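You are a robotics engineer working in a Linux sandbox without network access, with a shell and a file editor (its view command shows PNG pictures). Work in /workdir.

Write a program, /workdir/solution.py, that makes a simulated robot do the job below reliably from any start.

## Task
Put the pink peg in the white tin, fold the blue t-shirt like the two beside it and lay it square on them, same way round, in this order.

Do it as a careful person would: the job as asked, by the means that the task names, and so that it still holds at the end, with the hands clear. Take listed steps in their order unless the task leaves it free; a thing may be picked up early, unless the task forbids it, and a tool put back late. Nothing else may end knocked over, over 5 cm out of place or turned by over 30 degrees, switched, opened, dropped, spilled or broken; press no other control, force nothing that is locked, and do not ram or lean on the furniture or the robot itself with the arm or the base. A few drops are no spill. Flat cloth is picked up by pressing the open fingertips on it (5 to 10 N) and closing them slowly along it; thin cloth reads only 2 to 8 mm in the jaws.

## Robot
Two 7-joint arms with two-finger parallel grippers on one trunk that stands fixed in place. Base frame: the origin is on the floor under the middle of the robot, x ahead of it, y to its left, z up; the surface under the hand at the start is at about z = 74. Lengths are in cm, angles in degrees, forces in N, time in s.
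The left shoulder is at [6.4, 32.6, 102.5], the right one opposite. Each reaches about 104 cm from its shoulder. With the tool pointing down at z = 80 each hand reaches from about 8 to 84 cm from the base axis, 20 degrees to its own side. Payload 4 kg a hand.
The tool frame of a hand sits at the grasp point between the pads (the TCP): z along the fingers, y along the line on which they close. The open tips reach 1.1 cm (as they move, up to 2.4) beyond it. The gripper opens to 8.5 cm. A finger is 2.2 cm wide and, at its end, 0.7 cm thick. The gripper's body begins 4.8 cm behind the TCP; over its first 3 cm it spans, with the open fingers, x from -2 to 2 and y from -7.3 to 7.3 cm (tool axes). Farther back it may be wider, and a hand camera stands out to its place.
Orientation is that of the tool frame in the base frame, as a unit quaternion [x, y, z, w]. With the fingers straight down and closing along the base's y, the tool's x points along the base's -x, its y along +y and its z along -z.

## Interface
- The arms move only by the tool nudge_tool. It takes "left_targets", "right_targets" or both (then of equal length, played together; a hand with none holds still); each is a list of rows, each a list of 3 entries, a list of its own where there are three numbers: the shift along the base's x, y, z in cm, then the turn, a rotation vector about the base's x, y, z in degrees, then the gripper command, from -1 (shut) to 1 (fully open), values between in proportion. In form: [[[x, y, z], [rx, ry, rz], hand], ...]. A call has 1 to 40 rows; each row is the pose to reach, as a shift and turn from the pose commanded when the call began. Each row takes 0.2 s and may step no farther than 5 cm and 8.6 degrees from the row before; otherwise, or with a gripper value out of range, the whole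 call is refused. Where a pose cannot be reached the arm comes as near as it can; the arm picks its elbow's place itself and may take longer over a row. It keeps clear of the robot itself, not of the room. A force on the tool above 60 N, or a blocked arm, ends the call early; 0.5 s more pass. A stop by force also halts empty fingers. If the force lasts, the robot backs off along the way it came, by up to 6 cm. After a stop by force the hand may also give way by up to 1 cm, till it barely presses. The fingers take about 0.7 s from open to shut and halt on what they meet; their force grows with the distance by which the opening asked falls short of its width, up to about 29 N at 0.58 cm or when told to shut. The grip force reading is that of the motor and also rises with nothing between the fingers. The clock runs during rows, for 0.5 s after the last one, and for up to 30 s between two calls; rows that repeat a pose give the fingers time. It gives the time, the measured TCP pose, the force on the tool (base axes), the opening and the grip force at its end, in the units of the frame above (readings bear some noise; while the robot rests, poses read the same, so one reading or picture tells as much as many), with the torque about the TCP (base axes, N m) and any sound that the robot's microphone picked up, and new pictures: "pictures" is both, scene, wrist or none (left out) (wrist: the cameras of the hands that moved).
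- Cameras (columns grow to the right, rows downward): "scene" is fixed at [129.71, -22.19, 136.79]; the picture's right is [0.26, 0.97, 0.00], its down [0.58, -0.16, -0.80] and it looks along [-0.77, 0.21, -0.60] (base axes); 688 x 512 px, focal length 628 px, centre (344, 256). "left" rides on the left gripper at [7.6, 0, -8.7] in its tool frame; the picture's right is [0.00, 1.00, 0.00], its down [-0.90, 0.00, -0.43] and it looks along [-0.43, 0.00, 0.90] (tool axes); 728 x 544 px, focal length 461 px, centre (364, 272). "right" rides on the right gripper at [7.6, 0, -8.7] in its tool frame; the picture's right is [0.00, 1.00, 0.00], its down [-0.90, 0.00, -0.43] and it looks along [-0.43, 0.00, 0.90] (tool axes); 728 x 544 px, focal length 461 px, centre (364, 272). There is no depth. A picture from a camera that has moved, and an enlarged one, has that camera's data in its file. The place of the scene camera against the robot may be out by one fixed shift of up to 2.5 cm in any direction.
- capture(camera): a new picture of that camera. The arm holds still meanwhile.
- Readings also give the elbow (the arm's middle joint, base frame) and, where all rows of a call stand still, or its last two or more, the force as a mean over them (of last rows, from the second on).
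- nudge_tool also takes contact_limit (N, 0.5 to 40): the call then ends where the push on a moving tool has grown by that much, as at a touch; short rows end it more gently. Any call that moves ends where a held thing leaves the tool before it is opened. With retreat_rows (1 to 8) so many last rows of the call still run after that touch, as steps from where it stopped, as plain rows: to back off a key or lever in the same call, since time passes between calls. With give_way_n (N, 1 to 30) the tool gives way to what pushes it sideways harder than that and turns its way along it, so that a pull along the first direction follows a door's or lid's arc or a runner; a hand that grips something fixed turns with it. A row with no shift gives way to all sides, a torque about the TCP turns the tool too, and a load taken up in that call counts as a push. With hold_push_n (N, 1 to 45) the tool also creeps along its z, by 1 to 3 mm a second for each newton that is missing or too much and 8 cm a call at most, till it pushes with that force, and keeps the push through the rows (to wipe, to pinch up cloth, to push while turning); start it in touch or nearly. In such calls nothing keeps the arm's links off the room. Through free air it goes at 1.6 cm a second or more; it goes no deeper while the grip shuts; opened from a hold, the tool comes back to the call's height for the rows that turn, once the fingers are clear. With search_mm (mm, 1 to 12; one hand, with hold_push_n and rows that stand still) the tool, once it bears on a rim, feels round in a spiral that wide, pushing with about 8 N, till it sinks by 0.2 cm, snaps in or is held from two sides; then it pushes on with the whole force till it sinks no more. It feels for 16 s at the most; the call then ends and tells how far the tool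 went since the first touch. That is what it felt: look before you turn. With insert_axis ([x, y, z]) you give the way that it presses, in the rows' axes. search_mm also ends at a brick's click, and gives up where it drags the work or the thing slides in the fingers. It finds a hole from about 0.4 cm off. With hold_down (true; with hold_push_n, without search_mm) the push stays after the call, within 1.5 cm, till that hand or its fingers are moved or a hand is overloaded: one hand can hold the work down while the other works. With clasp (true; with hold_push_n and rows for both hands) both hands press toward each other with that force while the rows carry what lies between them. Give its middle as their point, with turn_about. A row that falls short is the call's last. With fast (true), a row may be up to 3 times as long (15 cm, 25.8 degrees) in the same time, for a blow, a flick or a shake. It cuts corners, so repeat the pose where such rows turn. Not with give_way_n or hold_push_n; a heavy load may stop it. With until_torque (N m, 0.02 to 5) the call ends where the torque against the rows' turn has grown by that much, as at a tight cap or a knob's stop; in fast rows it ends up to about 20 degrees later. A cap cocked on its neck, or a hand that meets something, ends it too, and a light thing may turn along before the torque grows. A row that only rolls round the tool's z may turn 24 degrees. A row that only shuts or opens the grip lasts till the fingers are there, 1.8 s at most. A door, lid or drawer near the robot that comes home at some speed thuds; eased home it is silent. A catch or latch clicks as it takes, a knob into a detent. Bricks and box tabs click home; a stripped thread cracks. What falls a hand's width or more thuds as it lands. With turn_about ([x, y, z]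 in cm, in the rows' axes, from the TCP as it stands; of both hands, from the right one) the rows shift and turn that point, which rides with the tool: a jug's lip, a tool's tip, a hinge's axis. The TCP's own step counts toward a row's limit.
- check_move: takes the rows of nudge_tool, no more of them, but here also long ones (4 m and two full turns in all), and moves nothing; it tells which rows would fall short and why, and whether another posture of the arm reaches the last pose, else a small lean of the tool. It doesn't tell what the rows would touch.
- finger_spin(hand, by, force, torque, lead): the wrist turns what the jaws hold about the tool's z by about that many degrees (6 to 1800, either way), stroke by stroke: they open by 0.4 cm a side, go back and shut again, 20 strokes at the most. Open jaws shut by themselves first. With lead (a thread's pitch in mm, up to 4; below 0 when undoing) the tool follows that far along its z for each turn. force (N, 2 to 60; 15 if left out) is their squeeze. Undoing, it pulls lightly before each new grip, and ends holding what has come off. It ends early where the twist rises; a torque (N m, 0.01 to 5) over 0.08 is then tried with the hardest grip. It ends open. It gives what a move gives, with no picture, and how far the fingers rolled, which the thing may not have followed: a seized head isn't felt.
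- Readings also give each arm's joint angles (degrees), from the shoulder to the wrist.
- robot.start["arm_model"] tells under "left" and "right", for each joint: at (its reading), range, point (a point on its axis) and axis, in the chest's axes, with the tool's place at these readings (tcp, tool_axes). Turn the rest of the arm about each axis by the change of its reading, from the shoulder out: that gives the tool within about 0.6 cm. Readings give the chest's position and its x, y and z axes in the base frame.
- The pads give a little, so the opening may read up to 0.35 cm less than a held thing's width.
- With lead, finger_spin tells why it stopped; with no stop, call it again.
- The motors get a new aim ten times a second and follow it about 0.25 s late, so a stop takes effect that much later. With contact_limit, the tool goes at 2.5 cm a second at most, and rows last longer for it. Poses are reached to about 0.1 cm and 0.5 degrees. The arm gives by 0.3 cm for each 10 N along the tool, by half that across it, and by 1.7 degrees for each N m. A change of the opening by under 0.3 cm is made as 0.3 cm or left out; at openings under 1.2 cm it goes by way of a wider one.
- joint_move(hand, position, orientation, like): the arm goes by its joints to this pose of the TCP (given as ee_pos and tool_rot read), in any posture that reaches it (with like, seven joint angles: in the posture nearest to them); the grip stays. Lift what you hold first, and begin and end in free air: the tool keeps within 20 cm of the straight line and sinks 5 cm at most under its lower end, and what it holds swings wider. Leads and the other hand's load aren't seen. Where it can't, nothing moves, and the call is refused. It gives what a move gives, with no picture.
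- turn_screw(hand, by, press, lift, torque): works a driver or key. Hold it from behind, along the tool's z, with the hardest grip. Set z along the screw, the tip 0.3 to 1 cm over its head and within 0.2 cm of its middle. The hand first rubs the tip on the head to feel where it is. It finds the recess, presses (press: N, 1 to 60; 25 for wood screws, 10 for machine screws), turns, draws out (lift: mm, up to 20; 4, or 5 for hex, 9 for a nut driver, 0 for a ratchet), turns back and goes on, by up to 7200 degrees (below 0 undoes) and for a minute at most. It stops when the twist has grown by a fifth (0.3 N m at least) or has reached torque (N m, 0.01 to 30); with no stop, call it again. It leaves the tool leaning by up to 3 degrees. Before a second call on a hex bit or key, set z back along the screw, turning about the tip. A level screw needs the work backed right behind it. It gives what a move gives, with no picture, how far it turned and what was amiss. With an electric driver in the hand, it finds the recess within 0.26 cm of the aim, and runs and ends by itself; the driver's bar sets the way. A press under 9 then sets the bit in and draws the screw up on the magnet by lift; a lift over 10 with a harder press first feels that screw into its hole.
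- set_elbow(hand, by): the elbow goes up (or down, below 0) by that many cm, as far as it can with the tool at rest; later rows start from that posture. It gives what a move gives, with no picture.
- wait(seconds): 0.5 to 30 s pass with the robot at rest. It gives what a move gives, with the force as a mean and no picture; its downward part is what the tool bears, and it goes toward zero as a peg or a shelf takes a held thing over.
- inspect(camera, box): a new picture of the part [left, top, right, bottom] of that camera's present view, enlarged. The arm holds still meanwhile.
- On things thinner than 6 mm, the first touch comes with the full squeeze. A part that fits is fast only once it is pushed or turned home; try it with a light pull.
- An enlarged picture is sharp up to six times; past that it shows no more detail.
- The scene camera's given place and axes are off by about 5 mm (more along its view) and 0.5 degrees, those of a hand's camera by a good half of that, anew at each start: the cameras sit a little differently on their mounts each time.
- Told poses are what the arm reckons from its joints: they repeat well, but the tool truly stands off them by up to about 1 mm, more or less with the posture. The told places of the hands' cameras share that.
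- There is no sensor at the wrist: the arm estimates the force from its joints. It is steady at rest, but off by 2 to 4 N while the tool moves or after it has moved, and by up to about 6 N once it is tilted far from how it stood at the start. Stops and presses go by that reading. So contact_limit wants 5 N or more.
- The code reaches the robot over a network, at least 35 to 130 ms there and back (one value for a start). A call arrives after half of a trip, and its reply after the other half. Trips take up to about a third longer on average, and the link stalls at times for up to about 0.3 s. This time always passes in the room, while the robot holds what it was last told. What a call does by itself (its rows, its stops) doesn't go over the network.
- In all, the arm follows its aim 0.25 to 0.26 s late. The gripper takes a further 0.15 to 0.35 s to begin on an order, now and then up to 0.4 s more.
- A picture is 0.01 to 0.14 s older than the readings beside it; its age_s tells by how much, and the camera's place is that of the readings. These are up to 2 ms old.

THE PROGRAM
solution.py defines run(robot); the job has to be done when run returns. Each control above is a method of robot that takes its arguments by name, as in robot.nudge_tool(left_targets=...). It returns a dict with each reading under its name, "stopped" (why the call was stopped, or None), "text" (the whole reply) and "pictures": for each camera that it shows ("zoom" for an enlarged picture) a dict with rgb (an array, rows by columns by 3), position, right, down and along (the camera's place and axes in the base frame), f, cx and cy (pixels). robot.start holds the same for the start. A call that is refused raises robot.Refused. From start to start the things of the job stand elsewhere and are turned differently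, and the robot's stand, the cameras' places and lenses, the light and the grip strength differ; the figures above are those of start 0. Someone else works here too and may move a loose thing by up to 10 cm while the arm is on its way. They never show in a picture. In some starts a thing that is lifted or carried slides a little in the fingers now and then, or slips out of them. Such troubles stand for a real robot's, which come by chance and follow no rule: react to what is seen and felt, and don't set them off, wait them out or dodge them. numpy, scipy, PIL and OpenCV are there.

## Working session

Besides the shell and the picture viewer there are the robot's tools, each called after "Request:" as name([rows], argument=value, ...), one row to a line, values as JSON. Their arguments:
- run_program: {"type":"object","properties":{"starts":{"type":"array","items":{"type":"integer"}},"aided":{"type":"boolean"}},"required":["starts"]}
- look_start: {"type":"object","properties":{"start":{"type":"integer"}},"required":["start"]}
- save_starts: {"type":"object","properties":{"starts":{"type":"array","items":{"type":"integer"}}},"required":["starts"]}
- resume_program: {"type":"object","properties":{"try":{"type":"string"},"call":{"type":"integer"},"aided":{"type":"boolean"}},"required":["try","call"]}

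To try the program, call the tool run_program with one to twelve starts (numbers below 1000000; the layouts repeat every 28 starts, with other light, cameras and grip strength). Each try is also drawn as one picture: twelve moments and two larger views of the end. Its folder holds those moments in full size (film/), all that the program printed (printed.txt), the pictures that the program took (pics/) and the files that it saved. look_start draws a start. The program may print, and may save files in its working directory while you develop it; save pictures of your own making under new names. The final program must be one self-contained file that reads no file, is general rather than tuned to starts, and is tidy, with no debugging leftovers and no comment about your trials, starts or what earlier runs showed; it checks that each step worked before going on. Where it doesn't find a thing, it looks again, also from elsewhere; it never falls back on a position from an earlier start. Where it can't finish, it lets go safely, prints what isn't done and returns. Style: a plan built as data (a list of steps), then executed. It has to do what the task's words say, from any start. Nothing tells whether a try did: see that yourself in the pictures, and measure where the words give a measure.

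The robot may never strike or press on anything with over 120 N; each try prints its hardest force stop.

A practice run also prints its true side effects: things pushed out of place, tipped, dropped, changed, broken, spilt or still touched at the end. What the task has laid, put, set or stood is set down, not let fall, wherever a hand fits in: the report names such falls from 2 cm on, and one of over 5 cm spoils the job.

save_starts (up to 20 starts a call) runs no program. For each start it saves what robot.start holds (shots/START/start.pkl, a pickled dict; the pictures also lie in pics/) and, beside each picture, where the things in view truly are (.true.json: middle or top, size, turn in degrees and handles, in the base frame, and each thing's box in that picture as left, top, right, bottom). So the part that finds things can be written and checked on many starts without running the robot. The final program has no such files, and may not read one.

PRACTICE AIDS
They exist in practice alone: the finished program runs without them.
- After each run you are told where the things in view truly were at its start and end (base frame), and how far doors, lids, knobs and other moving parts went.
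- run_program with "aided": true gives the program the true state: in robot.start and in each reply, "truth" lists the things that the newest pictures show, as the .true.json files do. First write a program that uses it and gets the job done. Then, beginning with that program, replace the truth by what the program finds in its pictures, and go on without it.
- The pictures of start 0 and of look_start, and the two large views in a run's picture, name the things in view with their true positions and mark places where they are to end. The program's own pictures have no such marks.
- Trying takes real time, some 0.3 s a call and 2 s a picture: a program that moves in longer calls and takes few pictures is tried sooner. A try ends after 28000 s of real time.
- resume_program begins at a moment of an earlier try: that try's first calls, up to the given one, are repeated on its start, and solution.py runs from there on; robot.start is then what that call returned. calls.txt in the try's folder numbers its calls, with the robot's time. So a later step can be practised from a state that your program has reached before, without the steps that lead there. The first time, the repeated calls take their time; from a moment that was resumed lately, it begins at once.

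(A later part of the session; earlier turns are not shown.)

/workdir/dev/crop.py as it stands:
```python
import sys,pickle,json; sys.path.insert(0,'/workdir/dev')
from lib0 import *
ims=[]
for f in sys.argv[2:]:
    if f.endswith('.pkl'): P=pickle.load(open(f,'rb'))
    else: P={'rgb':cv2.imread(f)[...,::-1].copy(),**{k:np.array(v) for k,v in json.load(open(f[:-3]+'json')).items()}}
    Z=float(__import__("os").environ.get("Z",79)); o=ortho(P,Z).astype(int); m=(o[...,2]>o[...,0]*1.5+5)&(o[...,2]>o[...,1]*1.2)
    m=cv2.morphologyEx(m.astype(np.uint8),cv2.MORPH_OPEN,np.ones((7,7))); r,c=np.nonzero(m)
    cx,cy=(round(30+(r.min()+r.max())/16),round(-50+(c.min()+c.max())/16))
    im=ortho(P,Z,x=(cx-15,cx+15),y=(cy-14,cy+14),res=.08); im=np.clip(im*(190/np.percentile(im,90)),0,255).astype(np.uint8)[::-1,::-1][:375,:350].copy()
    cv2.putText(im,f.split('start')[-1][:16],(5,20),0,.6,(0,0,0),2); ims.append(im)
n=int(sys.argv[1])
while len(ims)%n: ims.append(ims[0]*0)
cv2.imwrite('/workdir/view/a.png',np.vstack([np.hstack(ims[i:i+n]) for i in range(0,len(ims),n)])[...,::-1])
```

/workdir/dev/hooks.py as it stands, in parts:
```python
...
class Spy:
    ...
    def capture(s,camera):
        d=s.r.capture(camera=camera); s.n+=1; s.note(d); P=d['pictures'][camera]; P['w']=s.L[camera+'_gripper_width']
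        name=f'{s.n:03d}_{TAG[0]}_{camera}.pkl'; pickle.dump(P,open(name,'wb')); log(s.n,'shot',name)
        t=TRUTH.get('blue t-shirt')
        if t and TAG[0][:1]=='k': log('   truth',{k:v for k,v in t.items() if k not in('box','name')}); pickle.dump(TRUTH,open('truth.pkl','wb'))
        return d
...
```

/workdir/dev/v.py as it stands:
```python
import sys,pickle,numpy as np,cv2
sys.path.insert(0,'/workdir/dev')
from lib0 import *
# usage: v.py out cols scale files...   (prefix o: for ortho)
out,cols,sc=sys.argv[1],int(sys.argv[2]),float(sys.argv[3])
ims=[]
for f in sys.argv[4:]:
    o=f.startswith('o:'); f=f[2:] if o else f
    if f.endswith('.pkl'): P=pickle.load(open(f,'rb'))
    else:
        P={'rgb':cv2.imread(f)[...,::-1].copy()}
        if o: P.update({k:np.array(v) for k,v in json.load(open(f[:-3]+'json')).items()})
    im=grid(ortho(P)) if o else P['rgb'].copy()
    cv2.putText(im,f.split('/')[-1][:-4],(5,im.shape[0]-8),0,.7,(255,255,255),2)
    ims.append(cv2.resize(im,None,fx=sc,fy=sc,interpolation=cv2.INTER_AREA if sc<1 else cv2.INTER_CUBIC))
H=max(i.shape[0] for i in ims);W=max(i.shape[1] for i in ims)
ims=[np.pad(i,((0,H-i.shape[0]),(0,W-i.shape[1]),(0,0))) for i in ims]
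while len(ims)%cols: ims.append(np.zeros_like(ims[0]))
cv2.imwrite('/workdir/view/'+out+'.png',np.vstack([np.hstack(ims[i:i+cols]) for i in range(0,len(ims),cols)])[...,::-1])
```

Request:
run_program(starts=[300,301,302,303,304,305,306,307,308,309,310,311])

```text
start 300: the program ran to its end; ended at 270 s after 127 calls; force stops 0; side effects: none; picture: runs/036_start300/film.png
truly, at the start (base frame, cm): pink peg middle [43.8, 41.9, 74.7], turned 113.0 degrees; pelota tin top [72.2, -24.5, 74.4], turned -90.0 degrees; blue t-shirt middle [58.8, 15.0, 75.0], its own corners (two of the hem, then the upper outer ends) [[49.5, 26.4, 74.2], [43.2, 4.6, 74.2], [69.0, -6.1, 74.3], [55.7, 32.9, 74.1]], the middle of its top edge [74.8, 19.8, 74.2], 58% lying open; folded red t-shirt middle [50.4, -24.8, 77.1], turned -95.0 degrees; folded yellow t-shirt middle [51.4, -25.0, 75.0], turned -98.0 degrees; wing nut middle [49.0, 56.3, 75.2], turned -90.0 degrees; wing nut middle [54.5, 56.3, 75.2], turned -90.0 degrees; wing nut middle [43.5, 56.3, 75.2], turned -90.0 degrees; white tin middle [72.2, -24.5, 75.5], turned -90.0 degrees; buffer middle [37.9, 56.7, 74.6], turned -90.0 degrees; buffer middle [32.7, 56.7, 74.6], turned -90.0 degrees; buffer middle [27.5, 56.7, 74.6], turned -90.0 degrees; drum head middle [52.5, 70.0, 75.1], turned -90.0 degrees
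truly, at the end (base frame, cm): pink peg middle [72.0, -24.2, 75.1], turned -89.0 degrees; pelota tin top [72.2, -24.5, 74.4], turned -90.0 degrees; blue t-shirt middle [49.5, -24.7, 79.5], its own corners (two of the hem, then the upper outer ends) [[57.8, -23.2, 79.1], [55.3, -30.1, 78.6], [50.3, -25.6, 78.6], [50.2, -19.1, 79.1]], the middle of its top edge [58.8, -25.5, 78.6], 25% lying open; wing nut middle [49.0, 56.3, 75.2], turned -90.0 degrees; wing nut middle [43.5, 56.3, 75.2], turned -90.0 degrees; wing nut middle [54.5, 56.3, 75.2], turned -90.0 degrees; buffer middle [37.9, 56.7, 74.6], turned -90.0 degrees; buffer middle [32.7, 56.7, 74.6], turned -90.0 degrees; buffer middle [27.5, 56.7, 74.6], turned -90.0 degrees; folded red t-shirt middle [50.4, -24.8, 77.1], turned -95.0 degrees; folded yellow t-shirt middle [51.4, -25.0, 75.0], turned -98.0 degrees
Done: the peg is in the tin and the folded t-shirt lies on the pile.

start 301: the program ran to its end; ended at 391 s after 188 calls; force stops 0; side effects: none; picture: runs/036_start301/film.png
truly, at the start (base frame, cm): pink peg middle [56.2, 29.8, 74.7], turned -163.0 degrees; pelota tin top [77.2, -34.5, 74.4], turned -90.0 degrees; blue t-shirt middle [64.1, 1.5, 75.0], its own corners (two of the hem, then the upper outer ends) [[56.5, 14.1, 74.2], [47.2, -6.5, 74.2], [71.2, -20.8, 74.3], [63.5, 19.7, 74.1]], the middle of its top edge [80.6, 4.0, 74.2], 58% lying open; folded red t-shirt middle [55.3, -35.6, 77.1], turned -85.0 degrees; folded yellow t-shirt middle [56.5, -34.8, 75.0], turned -88.0 degrees; wing nut middle [48.5, 46.3, 75.2], turned -90.0 degrees; buffer middle [42.9, 46.7, 74.6], turned -90.0 degrees; buffer middle [37.7, 46.7, 74.6], turned -90.0 degrees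; buffer middle [32.5, 46.7, 74.6], turned -90.0 degrees; wing nut middle [54.0, 46.3, 75.2], turned -90.0 degrees
truly, at the end (base frame, cm): pink peg middle [77.1, -34.4, 75.1], turned -89.0 degrees; pelota tin top [77.2, -34.5, 74.4], turned -90.0 degrees; blue t-shirt middle [54.2, -35.8, 79.4], its own corners (two of the hem, then the upper outer ends) [[63.8, -32.1, 78.4], [64.0, -37.1, 78.6], [58.1, -31.9, 80.0], [47.6, -35.1, 79.0]], the middle of its top edge [63.5, -30.5, 80.5], 26% lying open; wing nut middle [48.5, 46.3, 75.2], turned -90.0 degrees; wing nut middle [54.0, 46.3, 75.2], turned -90.0 degrees; buffer middle [42.9, 46.7, 74.6], turned -90.0 degrees; buffer middle [37.7, 46.7, 74.6], turned -90.0 degrees; wing nut middle [59.5, 46.3, 75.2], turned -90.0 degrees; buffer middle [32.5, 46.7, 74.6], turned -90.0 degrees; bearing ring middle [37.5, 59.0, 75.0], turned -90.0 degrees; drum head middle [57.5, 60.0, 75.1], turned -90.0 degrees; folded red t-shirt middle [55.3, -35.6, 77.1], turned -85.0 degrees; folded yellow t-shirt middle [56.5, -34.8, 75.0], turned -88.0 degrees
Setback: the fingers did not close on the peg
Setback: the t-shirt slipped out of the fingers
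Setback: a pinch took too little cloth
Setback: a pinch took too little cloth
Done: the peg is in the tin and the folded t-shirt lies on the pile.

start 302: the program ran to its end; ended at 262 s after 129 calls; force stops 0; side effects: none; picture: runs/036_start302/film.png
truly, at the start (base frame, cm): pink peg middle [57.7, 34.3, 74.7], turned 83.0 degrees; pelota tin top [67.2, -24.5, 74.4], turned -90.0 degrees; blue t-shirt middle [48.8, 12.8, 75.0], its own corners (two of the hem, then the upper outer ends) [[39.7, 24.3, 74.2], [33.1, 2.7, 74.2], [58.7, -8.4, 74.3], [45.9, 30.8, 74.1]], the middle of its top edge [64.9, 17.4, 74.2], 58% lying open; wing nut middle [49.5, 56.3, 75.2], turned -90.0 degrees; wing nut middle [44.0, 56.3, 75.2], turned -90.0 degrees; wing nut middle [38.5, 56.3, 75.2], turned -90.0 degrees; folded red t-shirt middle [46.7, -27.9, 77.1], turned -91.0 degrees; folded yellow t-shirt middle [47.7, -27.7, 75.0], turned -94.0 degrees; buffer middle [32.9, 56.7, 74.6], turned -90.0 degrees; buffer middle [27.7, 56.7, 74.6], turned -90.0 degrees; white tin middle [67.2, -24.5, 75.5], turned -90.0 degrees; buffer middle [22.5, 56.7, 74.6], turned -90.0 degrees; drum head middle [47.5, 70.0, 75.1], turned -90.0 degrees
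truly, at the end (base frame, cm): pink peg middle [66.9, -24.4, 75.1], turned 90.0 degrees; pelota tin top [67.2, -24.5, 74.4], turned -90.0 degrees; blue t-shirt middle [45.9, -27.7, 79.4], its own corners (two of the hem, then the upper outer ends) [[54.8, -26.1, 79.3], [53.6, -29.4, 78.8], [46.9, -22.3, 80.2], [48.0, -31.8, 79.2]], the middle of its top edge [55.6, -27.9, 78.7], 25% lying open; wing nut middle [49.5, 56.3, 75.2], turned -90.0 degrees; wing nut middle [44.0, 56.3, 75.2], turned -90.0 degrees; wing nut middle [38.5, 56.3, 75.2], turned -90.0 degrees; buffer middle [32.9, 56.7, 74.6], turned -90.0 degrees; buffer middle [27.7, 56.7, 74.6], turned -90.0 degrees; folded red t-shirt middle [46.7, -27.9, 77.1], turned -91.0 degrees; buffer middle [22.5, 56.7, 74.6], turned -90.0 degrees; folded yellow t-shirt middle [47.7, -27.7, 75.0], turned -94.0 degrees
Done: the peg is in the tin and the folded t-shirt lies on the pile.

start 303: the program ran to its end; ended at 260 s after 127 calls; force stops 0; side effects: none; picture: runs/036_start303/film.png
truly, at the start (base frame, cm): pink peg middle [63.1, 33.2, 74.7], turned -174.0 degrees; pelota tin top [72.2, -24.5, 74.4], turned -90.0 degrees; blue t-shirt middle [59.3, 14.9, 75.0], its own corners (two of the hem, then the upper outer ends) [[50.4, 26.7, 74.2], [43.3, 5.2, 74.2], [68.7, -6.5, 74.3], [56.8, 32.9, 74.1]], the middle of its top edge [75.4, 19.1, 74.2], 58% lying open; folded red t-shirt middle [51.5, -26.4, 77.1], turned -81.0 degrees; folded yellow t-shirt middle [52.6, -25.2, 75.0], turned -83.0 degrees; white tin middle [72.2, -24.5, 75.5], turned -90.0 degrees; wing nut middle [49.0, 56.3, 75.2], turned -90.0 degrees; wing nut middle [43.5, 56.3, 75.2], turned -90.0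 degrees; wing nut middle [54.5, 56.3, 75.2], turned -90.0 degrees; buffer middle [37.9, 56.7, 74.6], turned -90.0 degrees; buffer middle [32.7, 56.7, 74.6], turned -90.0 degrees
truly, at the end (base frame, cm): pink peg middle [72.1, -24.4, 75.1], turned -92.0 degrees; pelota tin top [72.2, -24.5, 74.4], turned -90.0 degrees; blue t-shirt middle [50.5, -26.0, 79.4], its own corners (two of the hem, then the upper outer ends) [[58.5, -23.3, 79.2], [56.8, -24.8, 78.8], [51.3, -20.4, 80.4], [53.2, -24.3, 78.8]], the middle of its top edge [60.6, -24.7, 78.5], 26% lying open; wing nut middle [49.0, 56.3, 75.2], turned -90.0 degrees; wing nut middle [43.5, 56.3, 75.2], turned -90.0 degrees; wing nut middle [54.5, 56.3, 75.2], turned -90.0 degrees; buffer middle [37.9, 56.7, 74.6], turned -90.0 degrees; buffer middle [32.7, 56.7, 74.6], turned -90.0 degrees; buffer middle [27.5, 56.7, 74.6], turned -90.0 degrees; folded red t-shirt middle [51.5, -26.4, 77.1], turned -81.0 degrees; folded yellow t-shirt middle [52.6, -25.2, 75.0], turned -83.0 degrees
Done: the peg is in the tin and the folded t-shirt lies on the pile.

start 304: the program ran to its end; ended at 263 s after 127 calls; force stops 0; side effects: none; picture: runs/036_start304/film.png
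truly, at the start (base frame, cm): pink peg middle [51.6, 41.8, 74.7], turned 11.0 degrees; pelota tin top [72.2, -24.5, 74.4], turned -90.0 degrees; blue t-shirt middle [55.3, 13.2, 75.0], its own corners (two of the hem, then the upper outer ends) [[47.7, 25.8, 74.2], [38.4, 5.2, 74.2], [62.4, -9.1, 74.3], [54.7, 31.4, 74.1]], the middle of its top edge [71.8, 15.7, 74.2], 58% lying open; wing nut middle [54.5, 56.3, 75.2], turned -90.0 degrees; wing nut middle [49.0, 56.3, 75.2], turned -90.0 degrees; wing nut middle [43.5, 56.3, 75.2], turned -90.0 degrees; buffer middle [37.9, 56.7, 74.6], turned -90.0 degrees; folded red t-shirt middle [49.9, -22.1, 77.1], turned -85.0 degrees; folded yellow t-shirt middle [51.1, -21.3, 75.0], turned -88.0 degrees; buffer middle [32.7, 56.7, 74.6], turned -90.0 degrees; drum head middle [52.5, 70.0, 75.1], turned -90.0 degrees
truly, at the end (base frame, cm): pink peg middle [71.8, -24.7, 75.1], turned 92.0 degrees; pelota tin top [72.2, -24.5, 74.4], turned -90.0 degrees; blue t-shirt middle [48.8, -22.1, 79.4], its own corners (two of the hem, then the upper outer ends) [[57.8, -22.3, 79.1], [56.6, -23.2, 78.7], [49.5, -16.8, 80.5], [46.0, -18.0, 79.1]], the middle of its top edge [58.6, -21.4, 78.6], 24% lying open; wing nut middle [43.5, 56.3, 75.2], turned -90.0 degrees; buffer middle [37.9, 56.7, 74.6], turned -90.0 degrees; buffer middle [32.7, 56.7, 74.6], turned -90.0 degrees; folded red t-shirt middle [49.9, -22.1, 77.1], turned -85.0 degrees; folded yellow t-shirt middle [51.1, -21.3, 75.0], turned -88.0 degrees
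Done: the peg is in the tin and the folded t-shirt lies on the pile.

start 305: the program ran to its end; ended at 273 s after 129 calls; force stops 0; side effects: none; picture: runs/036_start305/film.png
truly, at the start (base frame, cm): pink peg middle [47.6, 28.5, 74.7], turned -136.0 degrees; pelota tin top [77.2, -34.5, 74.4], turned -90.0 degrees; blue t-shirt middle [68.6, 1.7, 75.0], its own corners (two of the hem, then the upper outer ends) [[60.2, 13.9, 74.2], [52.2, -7.3, 74.2], [77.1, -20.1, 74.3], [66.9, 19.9, 74.1]], the middle of its top edge [84.9, 5.3, 74.2], 58% lying open; wing nut middle [48.5, 46.3, 75.2], turned -90.0 degrees; wing nut middle [54.0, 46.3, 75.2], turned -90.0 degrees; wing nut middle [59.5, 46.3, 75.2], turned -90.0 degrees; buffer middle [42.9, 46.7, 74.6], turned -90.0 degrees; folded red t-shirt middle [55.5, -32.6, 77.1], turned -86.0 degrees; buffer middle [37.7, 46.7, 74.6], turned -90.0 degrees; folded yellow t-shirt middle [56.7, -32.0, 75.0], turned -89.0 degrees; buffer middle [32.5, 46.7, 74.6], turned -90.0 degrees
truly, at the end (base frame, cm): pink peg middle [76.8, -33.6, 75.1], turned -90.0 degrees; pelota tin top [77.2, -34.5, 74.4], turned -90.0 degrees; blue t-shirt middle [54.4, -32.7, 79.4], its own corners (two of the hem, then the upper outer ends) [[62.0, -26.8, 78.6], [62.4, -33.4, 78.7], [55.1, -27.3, 80.7], [57.3, -35.0, 79.0]], the middle of its top edge [63.7, -31.0, 78.5], 26% lying open; wing nut middle [48.5, 46.3, 75.2], turned -90.0 degrees; wing nut middle [54.0, 46.3, 75.2], turned -90.0 degrees; buffer middle [42.9, 46.7, 74.6], turned -90.0 degrees; buffer middle [37.7, 46.7, 74.6], turned -90.0 degrees; wing nut middle [59.5, 46.3, 75.2], turned -90.0 degrees; buffer middle [32.5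, 46.7, 74.6], turned -90.0 degrees; bearing ring middle [37.5, 59.0, 75.0], turned -90.0 degrees; drum head middle [57.5, 60.0, 75.1], turned -90.0 degrees; folded red t-shirt middle [55.5, -32.6, 77.1], turned -86.0 degrees; folded yellow t-shirt middle [56.7, -32.0, 75.0], turned -89.0 degrees
Done: the peg is in the tin and the folded t-shirt lies on the pile.

start 306: the program ran to its end; ended at 263 s after 127 calls; force stops 0; side effects: none; picture: runs/036_start306/film.png
truly, at the start (base frame, cm): pink peg middle [56.7, 37.5, 74.7], turned 147.0 degrees; pelota tin top [72.2, -29.5, 74.4], turned -90.0 degrees; blue t-shirt middle [61.7, 13.7, 75.0], its own corners (two of the hem, then the upper outer ends) [[53.7, 26.0, 74.2], [45.1, 5.1, 74.2], [69.6, -8.4, 74.3], [60.6, 31.8, 74.1]], the middle of its top edge [78.1, 16.7, 74.2], 58% lying open; folded red t-shirt middle [49.0, -26.7, 77.1], turned -91.0 degrees; folded yellow t-shirt middle [50.0, -26.5, 75.0], turned -94.0 degrees; wing nut middle [54.5, 51.3, 75.2], turned -90.0 degrees; wing nut middle [49.0, 51.3, 75.2], turned -90.0 degrees; wing nut middle [43.5, 51.3, 75.2], turned -90.0 degrees; buffer middle [37.9, 51.7, 74.6], turned -90.0 degrees; buffer middle [32.7, 51.7, 74.6], turned -90.0 degrees; buffer middle [27.5, 51.7, 74.6], turned -90.0 degrees; drum head middle [52.5, 65.0, 75.1], turned -90.0 degrees
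truly, at the end (base frame, cm): pink peg middle [71.8, -29.3, 75.1], turned -89.0 degrees; pelota tin top [72.2, -29.5, 74.4], turned -90.0 degrees; blue t-shirt middle [48.2, -26.5, 79.3], its own corners (two of the hem, then the upper outer ends) [[57.2, -23.8, 79.1], [56.5, -27.9, 78.8], [49.0, -21.5, 80.7], [50.1, -29.7, 79.2]], the middle of its top edge [58.1, -27.7, 78.6], 26% lying open; wing nut middle [49.0, 51.3, 75.2], turned -90.0 degrees; wing nut middle [43.5, 51.3, 75.2], turned -90.0 degrees; wing nut middle [54.5, 51.3, 75.2], turned -90.0 degrees; buffer middle [37.9, 51.7, 74.6], turned -90.0 degrees; buffer middle [32.7, 51.7, 74.6], turned -90.0 degrees; buffer middle [27.5, 51.7, 74.6], turned -90.0 degrees; drum head middle [52.5, 65.0, 75.1], turned -90.0 degrees; folded red t-shirt middle [49.0, -26.7, 77.1], turned -91.0 degrees; bearing ring middle [32.5, 64.0, 75.0], turned -90.0 degrees; folded yellow t-shirt middle [50.0, -26.5, 75.0], turned -94.0 degrees
Done: the peg is in the tin and the folded t-shirt lies on the pile.

start 307: the program ran to its end; ended at 287 s after 139 calls; force stops 0; side effects: none; picture: runs/036_start307/film.png
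truly, at the start (base frame, cm): pink peg middle [42.3, 33.9, 74.7], turned 159.0 degrees; pelota tin top [72.2, -34.5, 74.4], turned -90.0 degrees; blue t-shirt middle [56.2, 4.0, 75.0], its own corners (two of the hem, then the upper outer ends) [[50.6, 17.6, 74.2], [38.2, -1.4, 74.2], [59.8, -19.1, 74.3], [58.3, 22.0, 74.1]], the middle of its top edge [72.8, 4.0, 74.2], 58% lying open; folded red t-shirt middle [51.0, -31.9, 77.1], turned -100.0 degrees; folded yellow t-shirt middle [52.0, -32.1, 75.0], turned -103.0 degrees; wing nut middle [49.0, 46.3, 75.2], turned -90.0 degrees; wing nut middle [43.5, 46.3, 75.2], turned -90.0 degrees; wing nut middle [54.5, 46.3, 75.2], turned -90.0 degrees; buffer middle [37.9, 46.7, 74.6], turned -90.0 degrees; buffer middle [32.7, 46.7, 74.6], turned -90.0 degrees; buffer middle [27.5, 46.7, 74.6], turned -90.0 degrees
truly, at the end (base frame, cm): pink peg middle [71.8, -34.4, 75.1], turned -92.0 degrees; pelota tin top [72.2, -34.5, 74.4], turned -90.0 degrees; blue t-shirt middle [50.2, -31.7, 79.5], its own corners (two of the hem, then the upper outer ends) [[61.8, -27.5, 79.1], [57.7, -34.4, 79.1], [52.5, -26.1, 80.8], [52.2, -31.4, 78.7]], the middle of its top edge [58.9, -35.0, 78.9], 25% lying open; wing nut middle [49.0, 46.3, 75.2], turned -90.0 degrees; wing nut middle [43.5, 46.3, 75.2], turned -90.0 degrees; wing nut middle [54.5, 46.3, 75.2], turned -90.0 degrees; buffer middle [37.9, 46.7, 74.6], turned -90.0 degrees; buffer middle [32.7, 46.7, 74.6], turned -90.0 degrees; buffer middle [27.5, 46.7, 74.6], turned -90.0 degrees; drum head middle [52.5, 60.0, 75.1], turned -90.0 degrees; bearing ring middle [32.5, 59.0, 75.0], turned -90.0 degrees; folded red t-shirt middle [51.0, -31.9, 77.1], turned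 -100.0 degrees; folded yellow t-shirt middle [52.0, -32.1, 75.0], turned -103.0 degrees
Setback: the fingers did not close on the peg
Done: the peg is in the tin and the folded t-shirt lies on the pile.

start 308: the program ran to its end; ended at 270 s after 129 calls; force stops 0; side effects: none; picture: runs/036_start308/film.png
truly, at the start (base frame, cm): pink peg middle [51.6, 33.5, 74.7], turned -164.0 degrees; pelota tin top [77.2, -29.5, 74.4], turned -90.0 degrees; blue t-shirt middle [68.8, 7.7, 75.0], its own corners (two of the hem, then the upper outer ends) [[61.5, 20.6, 74.2], [51.6, 0.2, 74.2], [75.3, -14.8, 74.3], [68.7, 25.9, 74.1]], the middle of its top edge [85.3, 9.8, 74.2], 58% lying open; folded red t-shirt middle [54.2, -27.7, 77.1], turned -91.0 degrees; folded yellow t-shirt middle [55.2, -27.5, 75.0], turned -94.0 degrees; wing nut middle [48.5, 51.3, 75.2], turned -90.0 degrees; wing nut middle [54.0, 51.3, 75.2], turned -90.0 degrees; buffer middle [42.9, 51.7, 74.6], turned -90.0 degrees; buffer middle [37.7, 51.7, 74.6], turned -90.0 degrees; wing nut middle [59.5, 51.3, 75.2], turned -90.0 degrees; buffer middle [32.5, 51.7, 74.6], turned -90.0 degrees
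truly, at the end (base frame, cm): pink peg middle [76.9, -29.4, 75.1], turned -90.0 degrees; pelota tin top [77.2, -29.5, 74.4], turned -90.0 degrees; blue t-shirt middle [53.2, -27.4, 79.4], its own corners (two of the hem, then the upper outer ends) [[61.7, -25.0, 78.5], [60.8, -30.1, 78.8], [55.9, -20.8, 79.8], [54.9, -25.3, 79.4]], the middle of its top edge [63.5, -27.1, 78.3], 25% lying open; wing nut middle [48.5, 51.3, 75.2], turned -90.0 degrees; wing nut middle [54.0, 51.3, 75.2], turned -90.0 degrees; buffer middle [42.9, 51.7, 74.6], turned -90.0 degrees; buffer middle [37.7, 51.7, 74.6], turned -90.0 degrees; buffer middle [32.5, 51.7, 74.6], turned -90.0 degrees; bearing ring middle [37.5, 64.0, 75.0], turned -90.0 degrees; folded red t-shirt middle [54.2, -27.7, 77.1], turned -91.0 degrees; folded yellow t-shirt middle [55.2, -27.5, 75.0], turned -94.0 degrees
Done: the peg is in the tin and the folded t-shirt lies on the pile.

start 309: the program ran to its end; ended at 258 s after 127 calls; force stops 0; side effects: none; picture: runs/036_start309/film.png
truly, at the start (base frame, cm): pink peg middle [61.0, 29.7, 74.7], turned 101.0 degrees; pelota tin top [77.2, -34.5, 74.4], turned -90.0 degrees; blue t-shirt middle [61.4, 8.2, 75.0], its own corners (two of the hem, then the upper outer ends) [[52.8, 20.1, 74.2], [45.2, -1.2, 74.2], [70.3, -13.5, 74.3], [59.4, 26.2, 74.1]], the middle of its top edge [77.7, 12.0, 74.2], 58% lying open; folded red t-shirt middle [54.1, -35.2, 77.1], turned -90.0 degrees; folded yellow t-shirt middle [55.1, -34.9, 75.0], turned -92.0 degrees; wing nut middle [54.0, 46.3, 75.2], turned -90.0 degrees; wing nut middle [48.5, 46.3, 75.2], turned -90.0 degrees; wing nut middle [59.5, 46.3, 75.2], turned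 -90.0 degrees; white tin middle [77.2, -34.5, 75.5], turned -90.0 degrees
truly, at the end (base frame, cm): pink peg middle [77.3, -34.6, 75.1], turned -90.0 degrees; pelota tin top [77.2, -34.5, 74.4], turned -90.0 degrees; blue t-shirt middle [53.1, -35.4, 79.3], its own corners (two of the hem, then the upper outer ends) [[62.2, -32.0, 78.9], [61.0, -37.2, 78.7], [52.5, -30.2, 79.7], [55.6, -39.0, 79.4]], the middle of its top edge [62.9, -35.3, 78.6], 26% lying open; wing nut middle [48.5, 46.3, 75.2], turned -90.0 degrees; wing nut middle [54.0, 46.3, 75.2], turned -90.0 degrees; wing nut middle [59.5, 46.3, 75.2], turned -90.0 degrees; folded red t-shirt middle [54.1, -35.2, 77.1], turned -90.0 degrees; folded yellow t-shirt middle [55.1, -34.9, 75.0], turned -92.0 degrees
Done: the peg is in the tin and the folded t-shirt lies on the pile.

start 310: the program ran to its end; ended at 272 s after 129 calls; force stops 0; side effects: none; picture: runs/036_start310/film.png
truly, at the start (base frame, cm): pink peg middle [65.0, 33.4, 74.7], turned -32.0 degrees; pelota tin top [77.2, -29.5, 74.4], turned -90.0 degrees; blue t-shirt middle [68.9, 7.6, 75.0], its own corners (two of the hem, then the upper outer ends) [[61.0, 20.0, 74.2], [52.1, -0.8, 74.2], [76.5, -14.6, 74.3], [67.9, 25.7, 74.1]], the middle of its top edge [85.3, 10.4, 74.2], 58% lying open; folded red t-shirt middle [55.6, -27.5, 77.1], turned -86.0 degrees; folded yellow t-shirt middle [56.8, -26.8, 75.0], turned -88.0 degrees; wing nut middle [48.5, 51.3, 75.2], turned -90.0 degrees; wing nut middle [54.0, 51.3, 75.2], turned -90.0 degrees; buffer middle [42.9, 51.7, 74.6], turned -90.0 degrees; wing nut middle [59.5, 51.3, 75.2], turned -90.0 degrees; buffer middle [37.7, 51.7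, 74.6], turned -90.0 degrees; buffer middle [32.5, 51.7, 74.6], turned -90.0 degrees
truly, at the end (base frame, cm): pink peg middle [77.1, -29.5, 75.1], turned 89.0 degrees; pelota tin top [77.2, -29.5, 74.4], turned -90.0 degrees; blue t-shirt middle [54.7, -27.0, 79.4], its own corners (two of the hem, then the upper outer ends) [[62.0, -25.9, 79.4], [62.2, -28.4, 78.7], [57.3, -22.0, 80.9], [53.5, -22.1, 79.1]], the middle of its top edge [64.3, -26.5, 78.3], 25% lying open; wing nut middle [48.5, 51.3, 75.2], turned -90.0 degrees; wing nut middle [54.0, 51.3, 75.2], turned -90.0 degrees; buffer middle [42.9, 51.7, 74.6], turned -90.0 degrees; buffer middle [37.7, 51.7, 74.6], turned -90.0 degrees; wing nut middle [59.5, 51.3, 75.2], turned -90.0 degrees; buffer middle [32.5, 51.7, 74.6], turned -90.0 degrees; bearing ring middle [37.5, 64.0, 75.0], turned -90.0 degrees; folded red t-shirt middle [55.6, -27.5, 77.1], turned -86.0 degrees; drum head middle [57.5, 65.0, 75.1], turned -90.0 degrees; folded yellow t-shirt middle [56.8, -26.8, 75.0], turned -88.0 degrees
Done: the peg is in the tin and the folded t-shirt lies on the pile.

start 311: the program ran to its end; ended at 259 s after 129 calls; force stops 0; side effects: none; picture: runs/036_start311/film.png
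truly, at the start (base frame, cm): pink peg middle [52.5, 28.1, 74.7], turned -41.0 degrees; pelota tin top [77.2, -29.5, 74.4], turned -90.0 degrees; blue t-shirt middle [68.5, 10.0, 75.0], its own corners (two of the hem, then the upper outer ends) [[60.7, 22.5, 74.2], [51.7, 1.7, 74.2], [75.9, -12.2, 74.3], [67.6, 28.2, 74.1]], the middle of its top edge [84.9, 12.7, 74.2], 58% lying open; folded red t-shirt middle [55.1, -28.2, 77.1], turned -91.0 degrees; folded yellow t-shirt middle [56.1, -28.0, 75.0], turned -94.0 degrees; wing nut middle [59.5, 51.3, 75.2], turned -90.0 degrees; buffer middle [42.9, 51.7, 74.6], turned -90.0 degrees; buffer middle [37.7, 51.7, 74.6], turned -90.0 degrees; buffer middle [32.5, 51.7, 74.6], turned -90.0 degrees
truly, at the end (base frame, cm): pink peg middle [76.8, -29.3, 75.1], turned 90.0 degrees; pelota tin top [77.2, -29.5, 74.4], turned -90.0 degrees; blue t-shirt middle [54.5, -27.5, 79.4], its own corners (two of the hem, then the upper outer ends) [[63.2, -25.5, 78.6], [61.3, -31.2, 78.7], [57.0, -22.9, 80.6], [55.3, -26.7, 78.7]], the middle of its top edge [64.4, -28.4, 78.3], 26% lying open; buffer middle [42.9, 51.7, 74.6], turned -90.0 degrees; buffer middle [37.7, 51.7, 74.6], turned -90.0 degrees; buffer middle [32.5, 51.7, 74.6], turned -90.0 degrees; folded red t-shirt middle [55.1, -28.2, 77.1], turned -91.0 degrees; folded yellow t-shirt middle [56.1, -28.0, 75.0], turned -94.0 degrees
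Done: the peg is in the tin and the folded t-shirt lies on the pile.
```

```bash
cd /workdir && F=$(for d in runs/036_start*; do ls $d/pics/*.png | tail -1; done); python dev/crop.py 4 $F; ls runs/036_start301 runs/036_start301/pics | grep -v json | tr '\n' ' '
```

```text
runs/036_start301: calls.txt film film.png pics printed.txt solution.py  runs/036_start301/pics: 000_left.png 000_right.png 000_scene.png 006_right.png 008_right.png 011_left.png 013_right.png 016_left.png 018_left.png 022_left.png 031_left.png 033_right.png 037_left.png 051_right.png 053_right.png 056_right.png 059_right.png 067_right.png 070_right.png 077_right.png 080_right.png 082_left.png 087_left.png 088_right.png 104_left.png 109_left.png 110_right.png 122_left.png 127_left.png 128_right.png 140_right.png 145_left.png 146_right.png 158_right.png 160_right.png 164_left.png 165_right.png 174_right.png 176_right.png 178_right.png 183_left.png 184_right.png 193_right.png 195_right.png 197_right.png 201_left.png 202_right.png 208_left.png 210_left.png 223_right.png 225_right.png 
```

View /workdir/view/a.png

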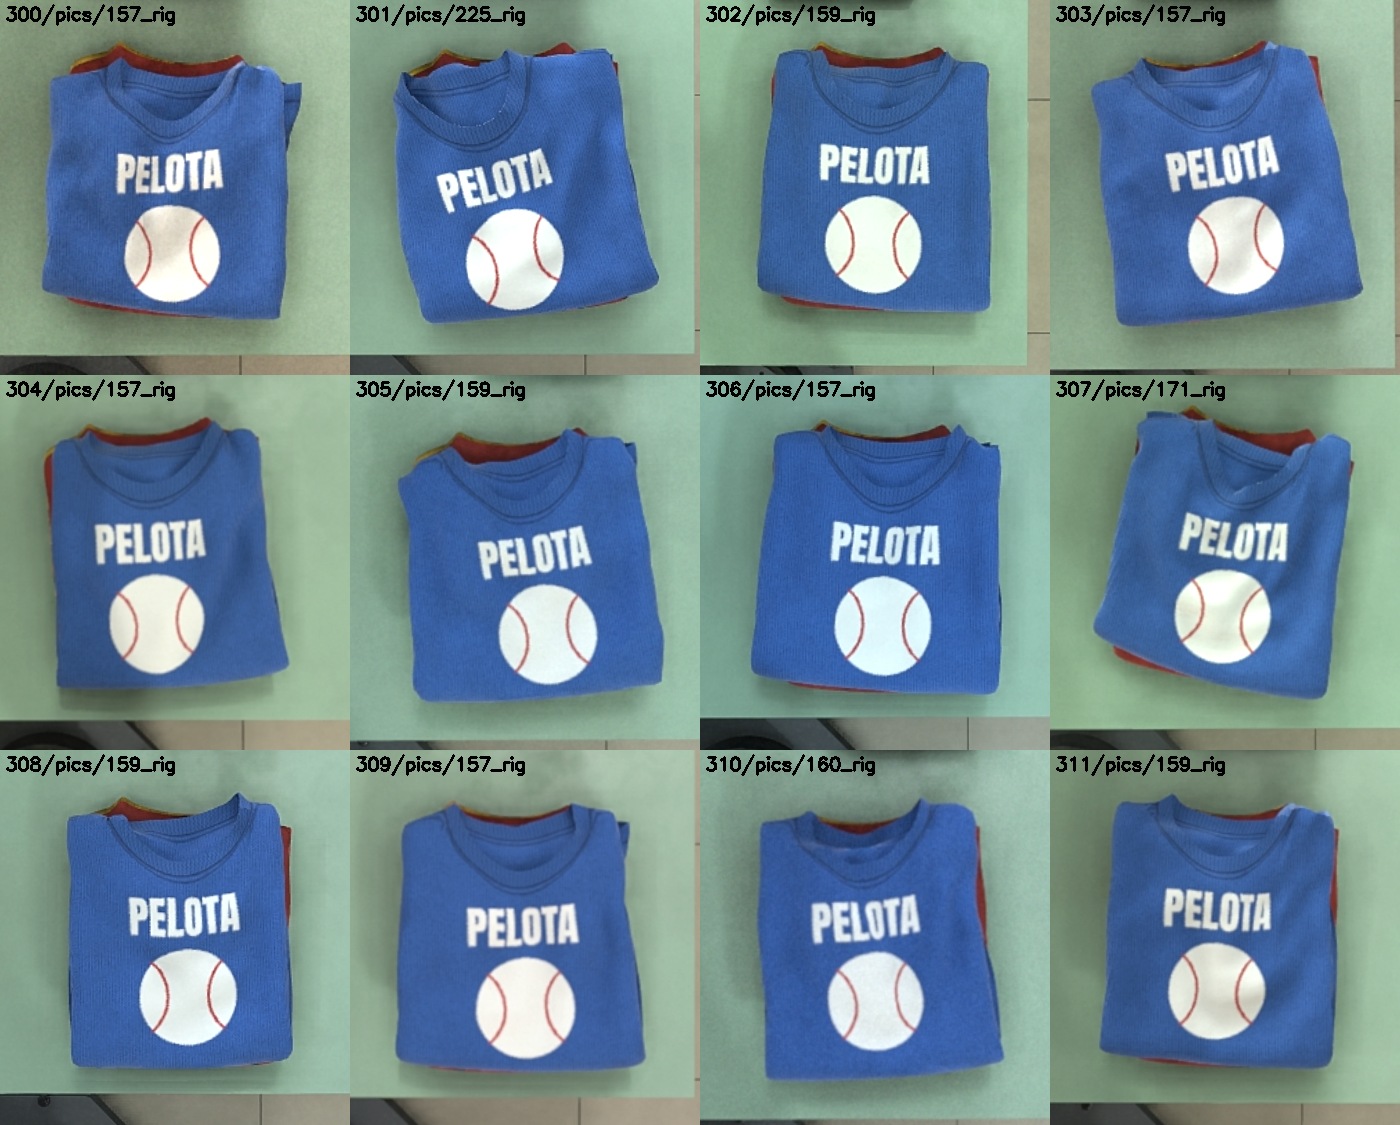

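```bash
cd /workdir && P=runs/036_start301/pics; python dev/v.py view/a.png 4 .55 $P/082_left.png $P/104_left.png $P/109_left.png $P/110_right.png $P/122_left.png $P/127_left.png $P/128_right.png $P/140_right.png $P/158_right.png $P/176_right.png $P/195_right.png $P/208_left.png; sed -n '84,112p' runs/036_start301/calls.txt | cut -c1-220
```

```text
84 159.9 s joint_move
85 164.0 s nudge_tool
86 164.1 s capture
87 164.1 s capture
88 165.5 s nudge_tool
89 168.2 s nudge_tool
90 169.6 s nudge_tool
91 170.4 s nudge_tool
92 173.8 s nudge_tool
93 175.1 s nudge_tool
94 176.7 s nudge_tool
95 178.4 s nudge_tool
96 183.2 s nudge_tool
97 183.2 s capture
98 186.2 s joint_move
99 187.7 s joint_move
100 194.0 s nudge_tool
101 194.1 s capture
102 194.2 s capture
103 195.4 s nudge_tool
104 198.1 s nudge_tool
105 200.7 s nudge_tool
106 201.4 s nudge_tool
107 205.7 s nudge_tool
108 226.5 s nudge_tool
109 227.8 s nudge_tool
110 229.0 s nudge_tool
111 235.6 s nudge_tool
112 235.6 s capture
```

View /workdir/view/a.png

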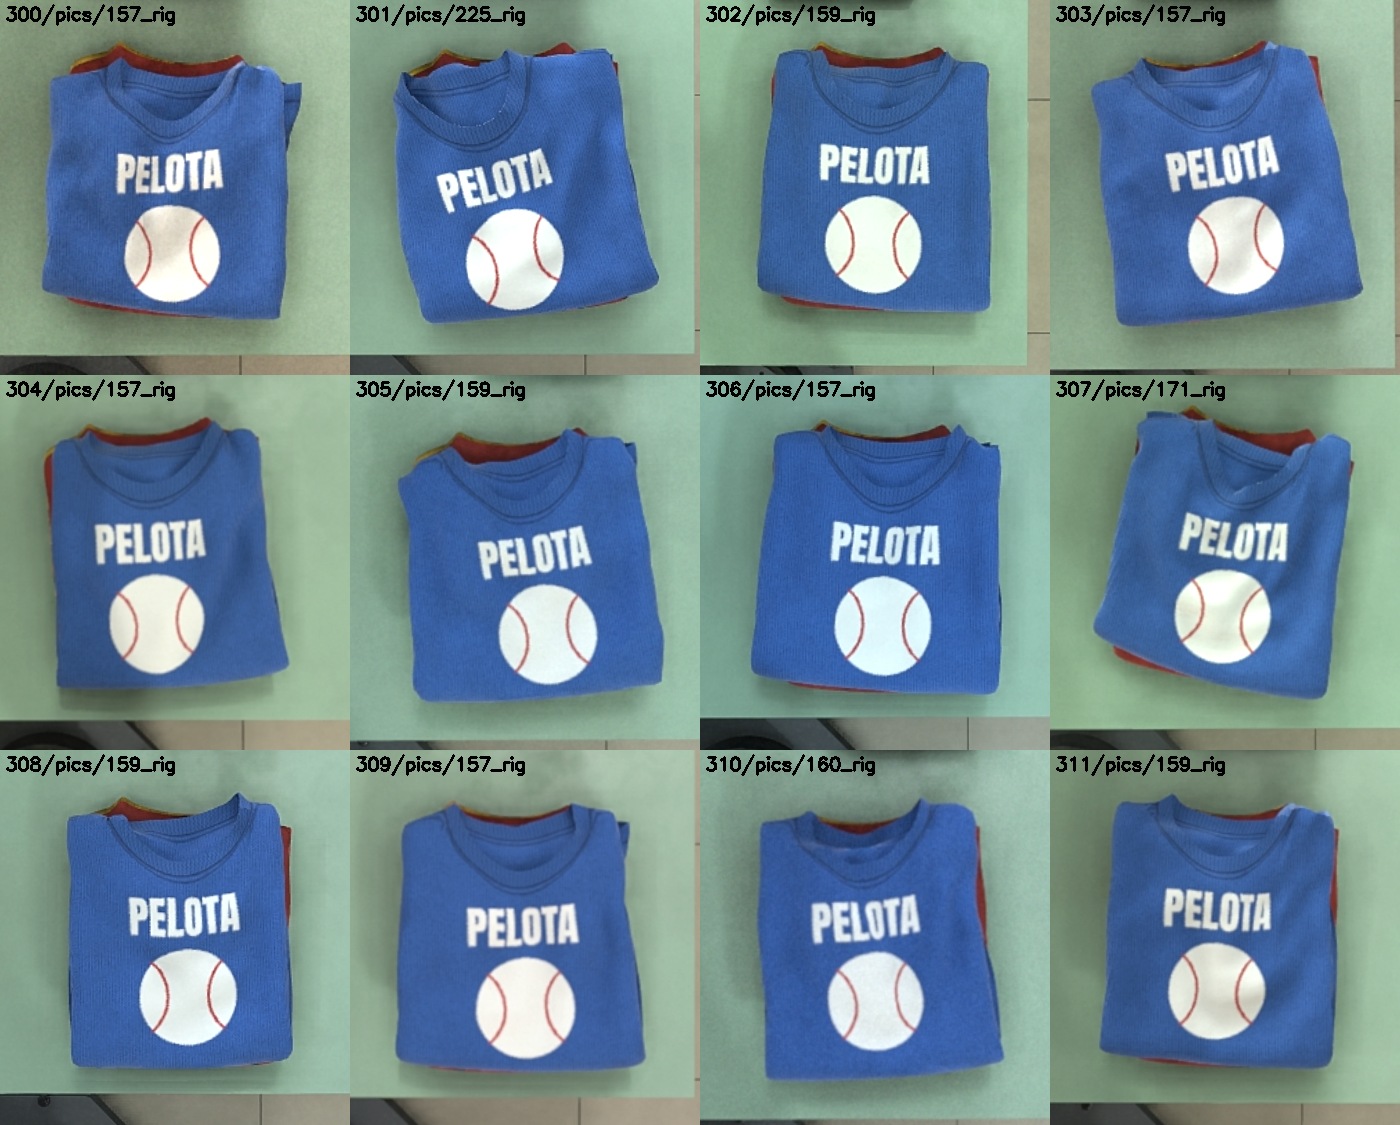

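```bash
cd /workdir && cat dev/v.py; P=runs/036_start301/pics; python dev/v.py a 4 .55 $P/082_left.png $P/104_left.png $P/109_left.png $P/110_right.png $P/122_left.png $P/127_left.png $P/128_right.png $P/140_right.png $P/158_right.png $P/176_right.png $P/195_right.png $P/208_left.png; ls -lt view | head -4
```

```text
import sys,pickle,numpy as np,cv2
sys.path.insert(0,'/workdir/dev')
from lib0 import *
# usage: v.py out cols scale files...   (prefix o: for ortho)
out,cols,sc=sys.argv[1],int(sys.argv[2]),float(sys.argv[3])
ims=[]
for f in sys.argv[4:]:
    o=f.startswith('o:'); f=f[2:] if o else f
    if f.endswith('.pkl'): P=pickle.load(open(f,'rb'))
    else:
        P={'rgb':cv2.imread(f)[...,::-1].copy()}
        if o: P.update({k:np.array(v) for k,v in json.load(open(f[:-3]+'json')).items()})
    im=grid(ortho(P)) if o else P['rgb'].copy()
    cv2.putText(im,f.split('/')[-1][:-4],(5,im.shape[0]-8),0,.7,(255,255,255),2)
    ims.append(cv2.resize(im,None,fx=sc,fy=sc,interpolation=cv2.INTER_AREA if sc<1 else cv2.INTER_CUBIC))
H=max(i.shape[0] for i in ims);W=max(i.shape[1] for i in ims)
ims=[np.pad(i,((0,H-i.shape[0]),(0,W-i.shape[1]),(0,0))) for i in ims]
while len(ims)%cols: ims.append(np.zeros_like(ims[0]))
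cv2.imwrite('/workdir/view/'+out+'.png',np.vstack([np.hstack(ims[i:i+cols]) for i in range(0,len(ims),cols)])[...,::-1])
total 21624
-rw-r--r-- 1 agent agent 1771620 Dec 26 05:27 a.png
-rw-r--r-- 1 agent agent 1388575 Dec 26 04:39 b.png
-rw-r--r-- 1 agent agent 1263287 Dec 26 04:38 c.png
```

View /workdir/view/a.png

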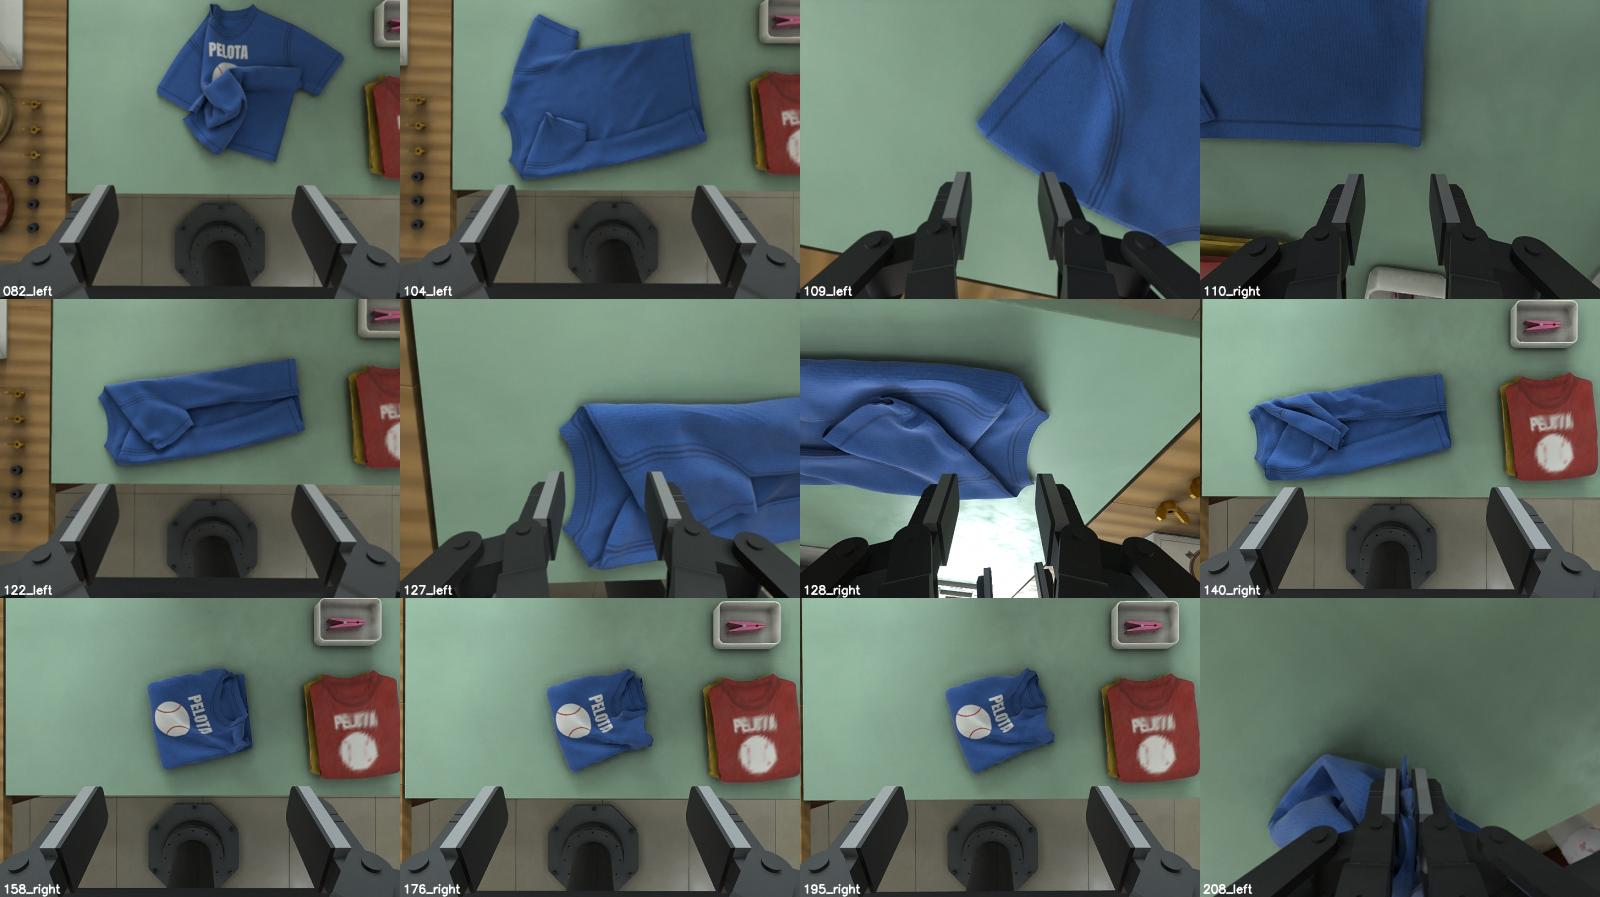

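```bash
cd /workdir && cat > solution.py <<'E'
def run(robot):
    s=robot.start
    for h in('left','right'): print(h,s[h+'_ee_pos'],s[h+'_gripper_width'],s[h+'_grip_force'])
    print(s['stopped'],s['text'][:300])
    for c in('left','right','scene'): robot.capture(camera=c)
E
```

```text
(no output)
```

Request:
resume_program(try="036_start301", call=106, aided=true)

```text
start 301: the program ran to its end; ended at 202 s after 3 calls; force stops 0; side effects: pelota tee is still touched; picture: runs/037_start301/film.png
truly, at the start (base frame, cm): pink peg middle [56.2, 29.8, 74.7], turned -163.0 degrees; pelota tin top [77.2, -34.5, 74.4], turned -90.0 degrees; blue t-shirt middle [64.1, 1.5, 75.0], its own corners (two of the hem, then the upper outer ends) [[56.5, 14.1, 74.2], [47.2, -6.5, 74.2], [71.2, -20.8, 74.3], [63.5, 19.7, 74.1]], the middle of its top edge [80.6, 4.0, 74.2], 58% lying open; folded red t-shirt middle [55.3, -35.6, 77.1], turned -85.0 degrees; folded yellow t-shirt middle [56.5, -34.8, 75.0], turned -88.0 degrees; wing nut middle [48.5, 46.3, 75.2], turned -90.0 degrees; buffer middle [42.9, 46.7, 74.6], turned -90.0 degrees; buffer middle [37.7, 46.7, 74.6], turned -90.0 degrees; buffer middle [32.5, 46.7, 74.6], turned -90.0 degrees; wing nut middle [54.0, 46.3, 75.2], turned -90.0 degrees
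truly, at the end (base frame, cm): pink peg middle [77.1, -34.4, 75.1], turned -89.0 degrees; pelota tin top [77.2, -34.5, 74.4], turned -90.0 degrees; blue t-shirt middle [55.3, 8.2, 74.7], its own corners (two of the hem, then the upper outer ends) [[60.1, -14.1, 75.2], [58.3, -12.6, 74.6], [57.9, 19.2, 75.2], [48.4, 17.8, 75.9]], the middle of its top edge [53.8, 26.9, 74.6], 49% lying open; wing nut middle [59.5, 46.3, 75.2], turned -90.0 degrees; buffer middle [32.5, 46.7, 74.6], turned -90.0 degrees; drum head middle [57.5, 60.0, 75.1], turned -90.0 degrees; bearing ring middle [37.5, 59.0, 75.0], turned -90.0 degrees
left [59.42, 27.28, 77.07] 0.13 30.2
right [44.84, 23.85, 77.04] 0.36 29.8
None t: 201.4
left_ee_pos: [59.42, 27.28, 77.07]
left_tool_rot: [0.993, 0.08, 0.005, 0.089]
left_contact_force: [-0.1, -1.4, -0.3]
left_ft_torque: [0.12, -0.18, 0.03]
left_gripper_width: 0.13
left_grip_force: 30.2
left_joint angles: [-20.3, 54.4, -36.3, 88.2, 27.3, 44.7, -31.4]
left_elbow: [37.7, 45.4, 1
```

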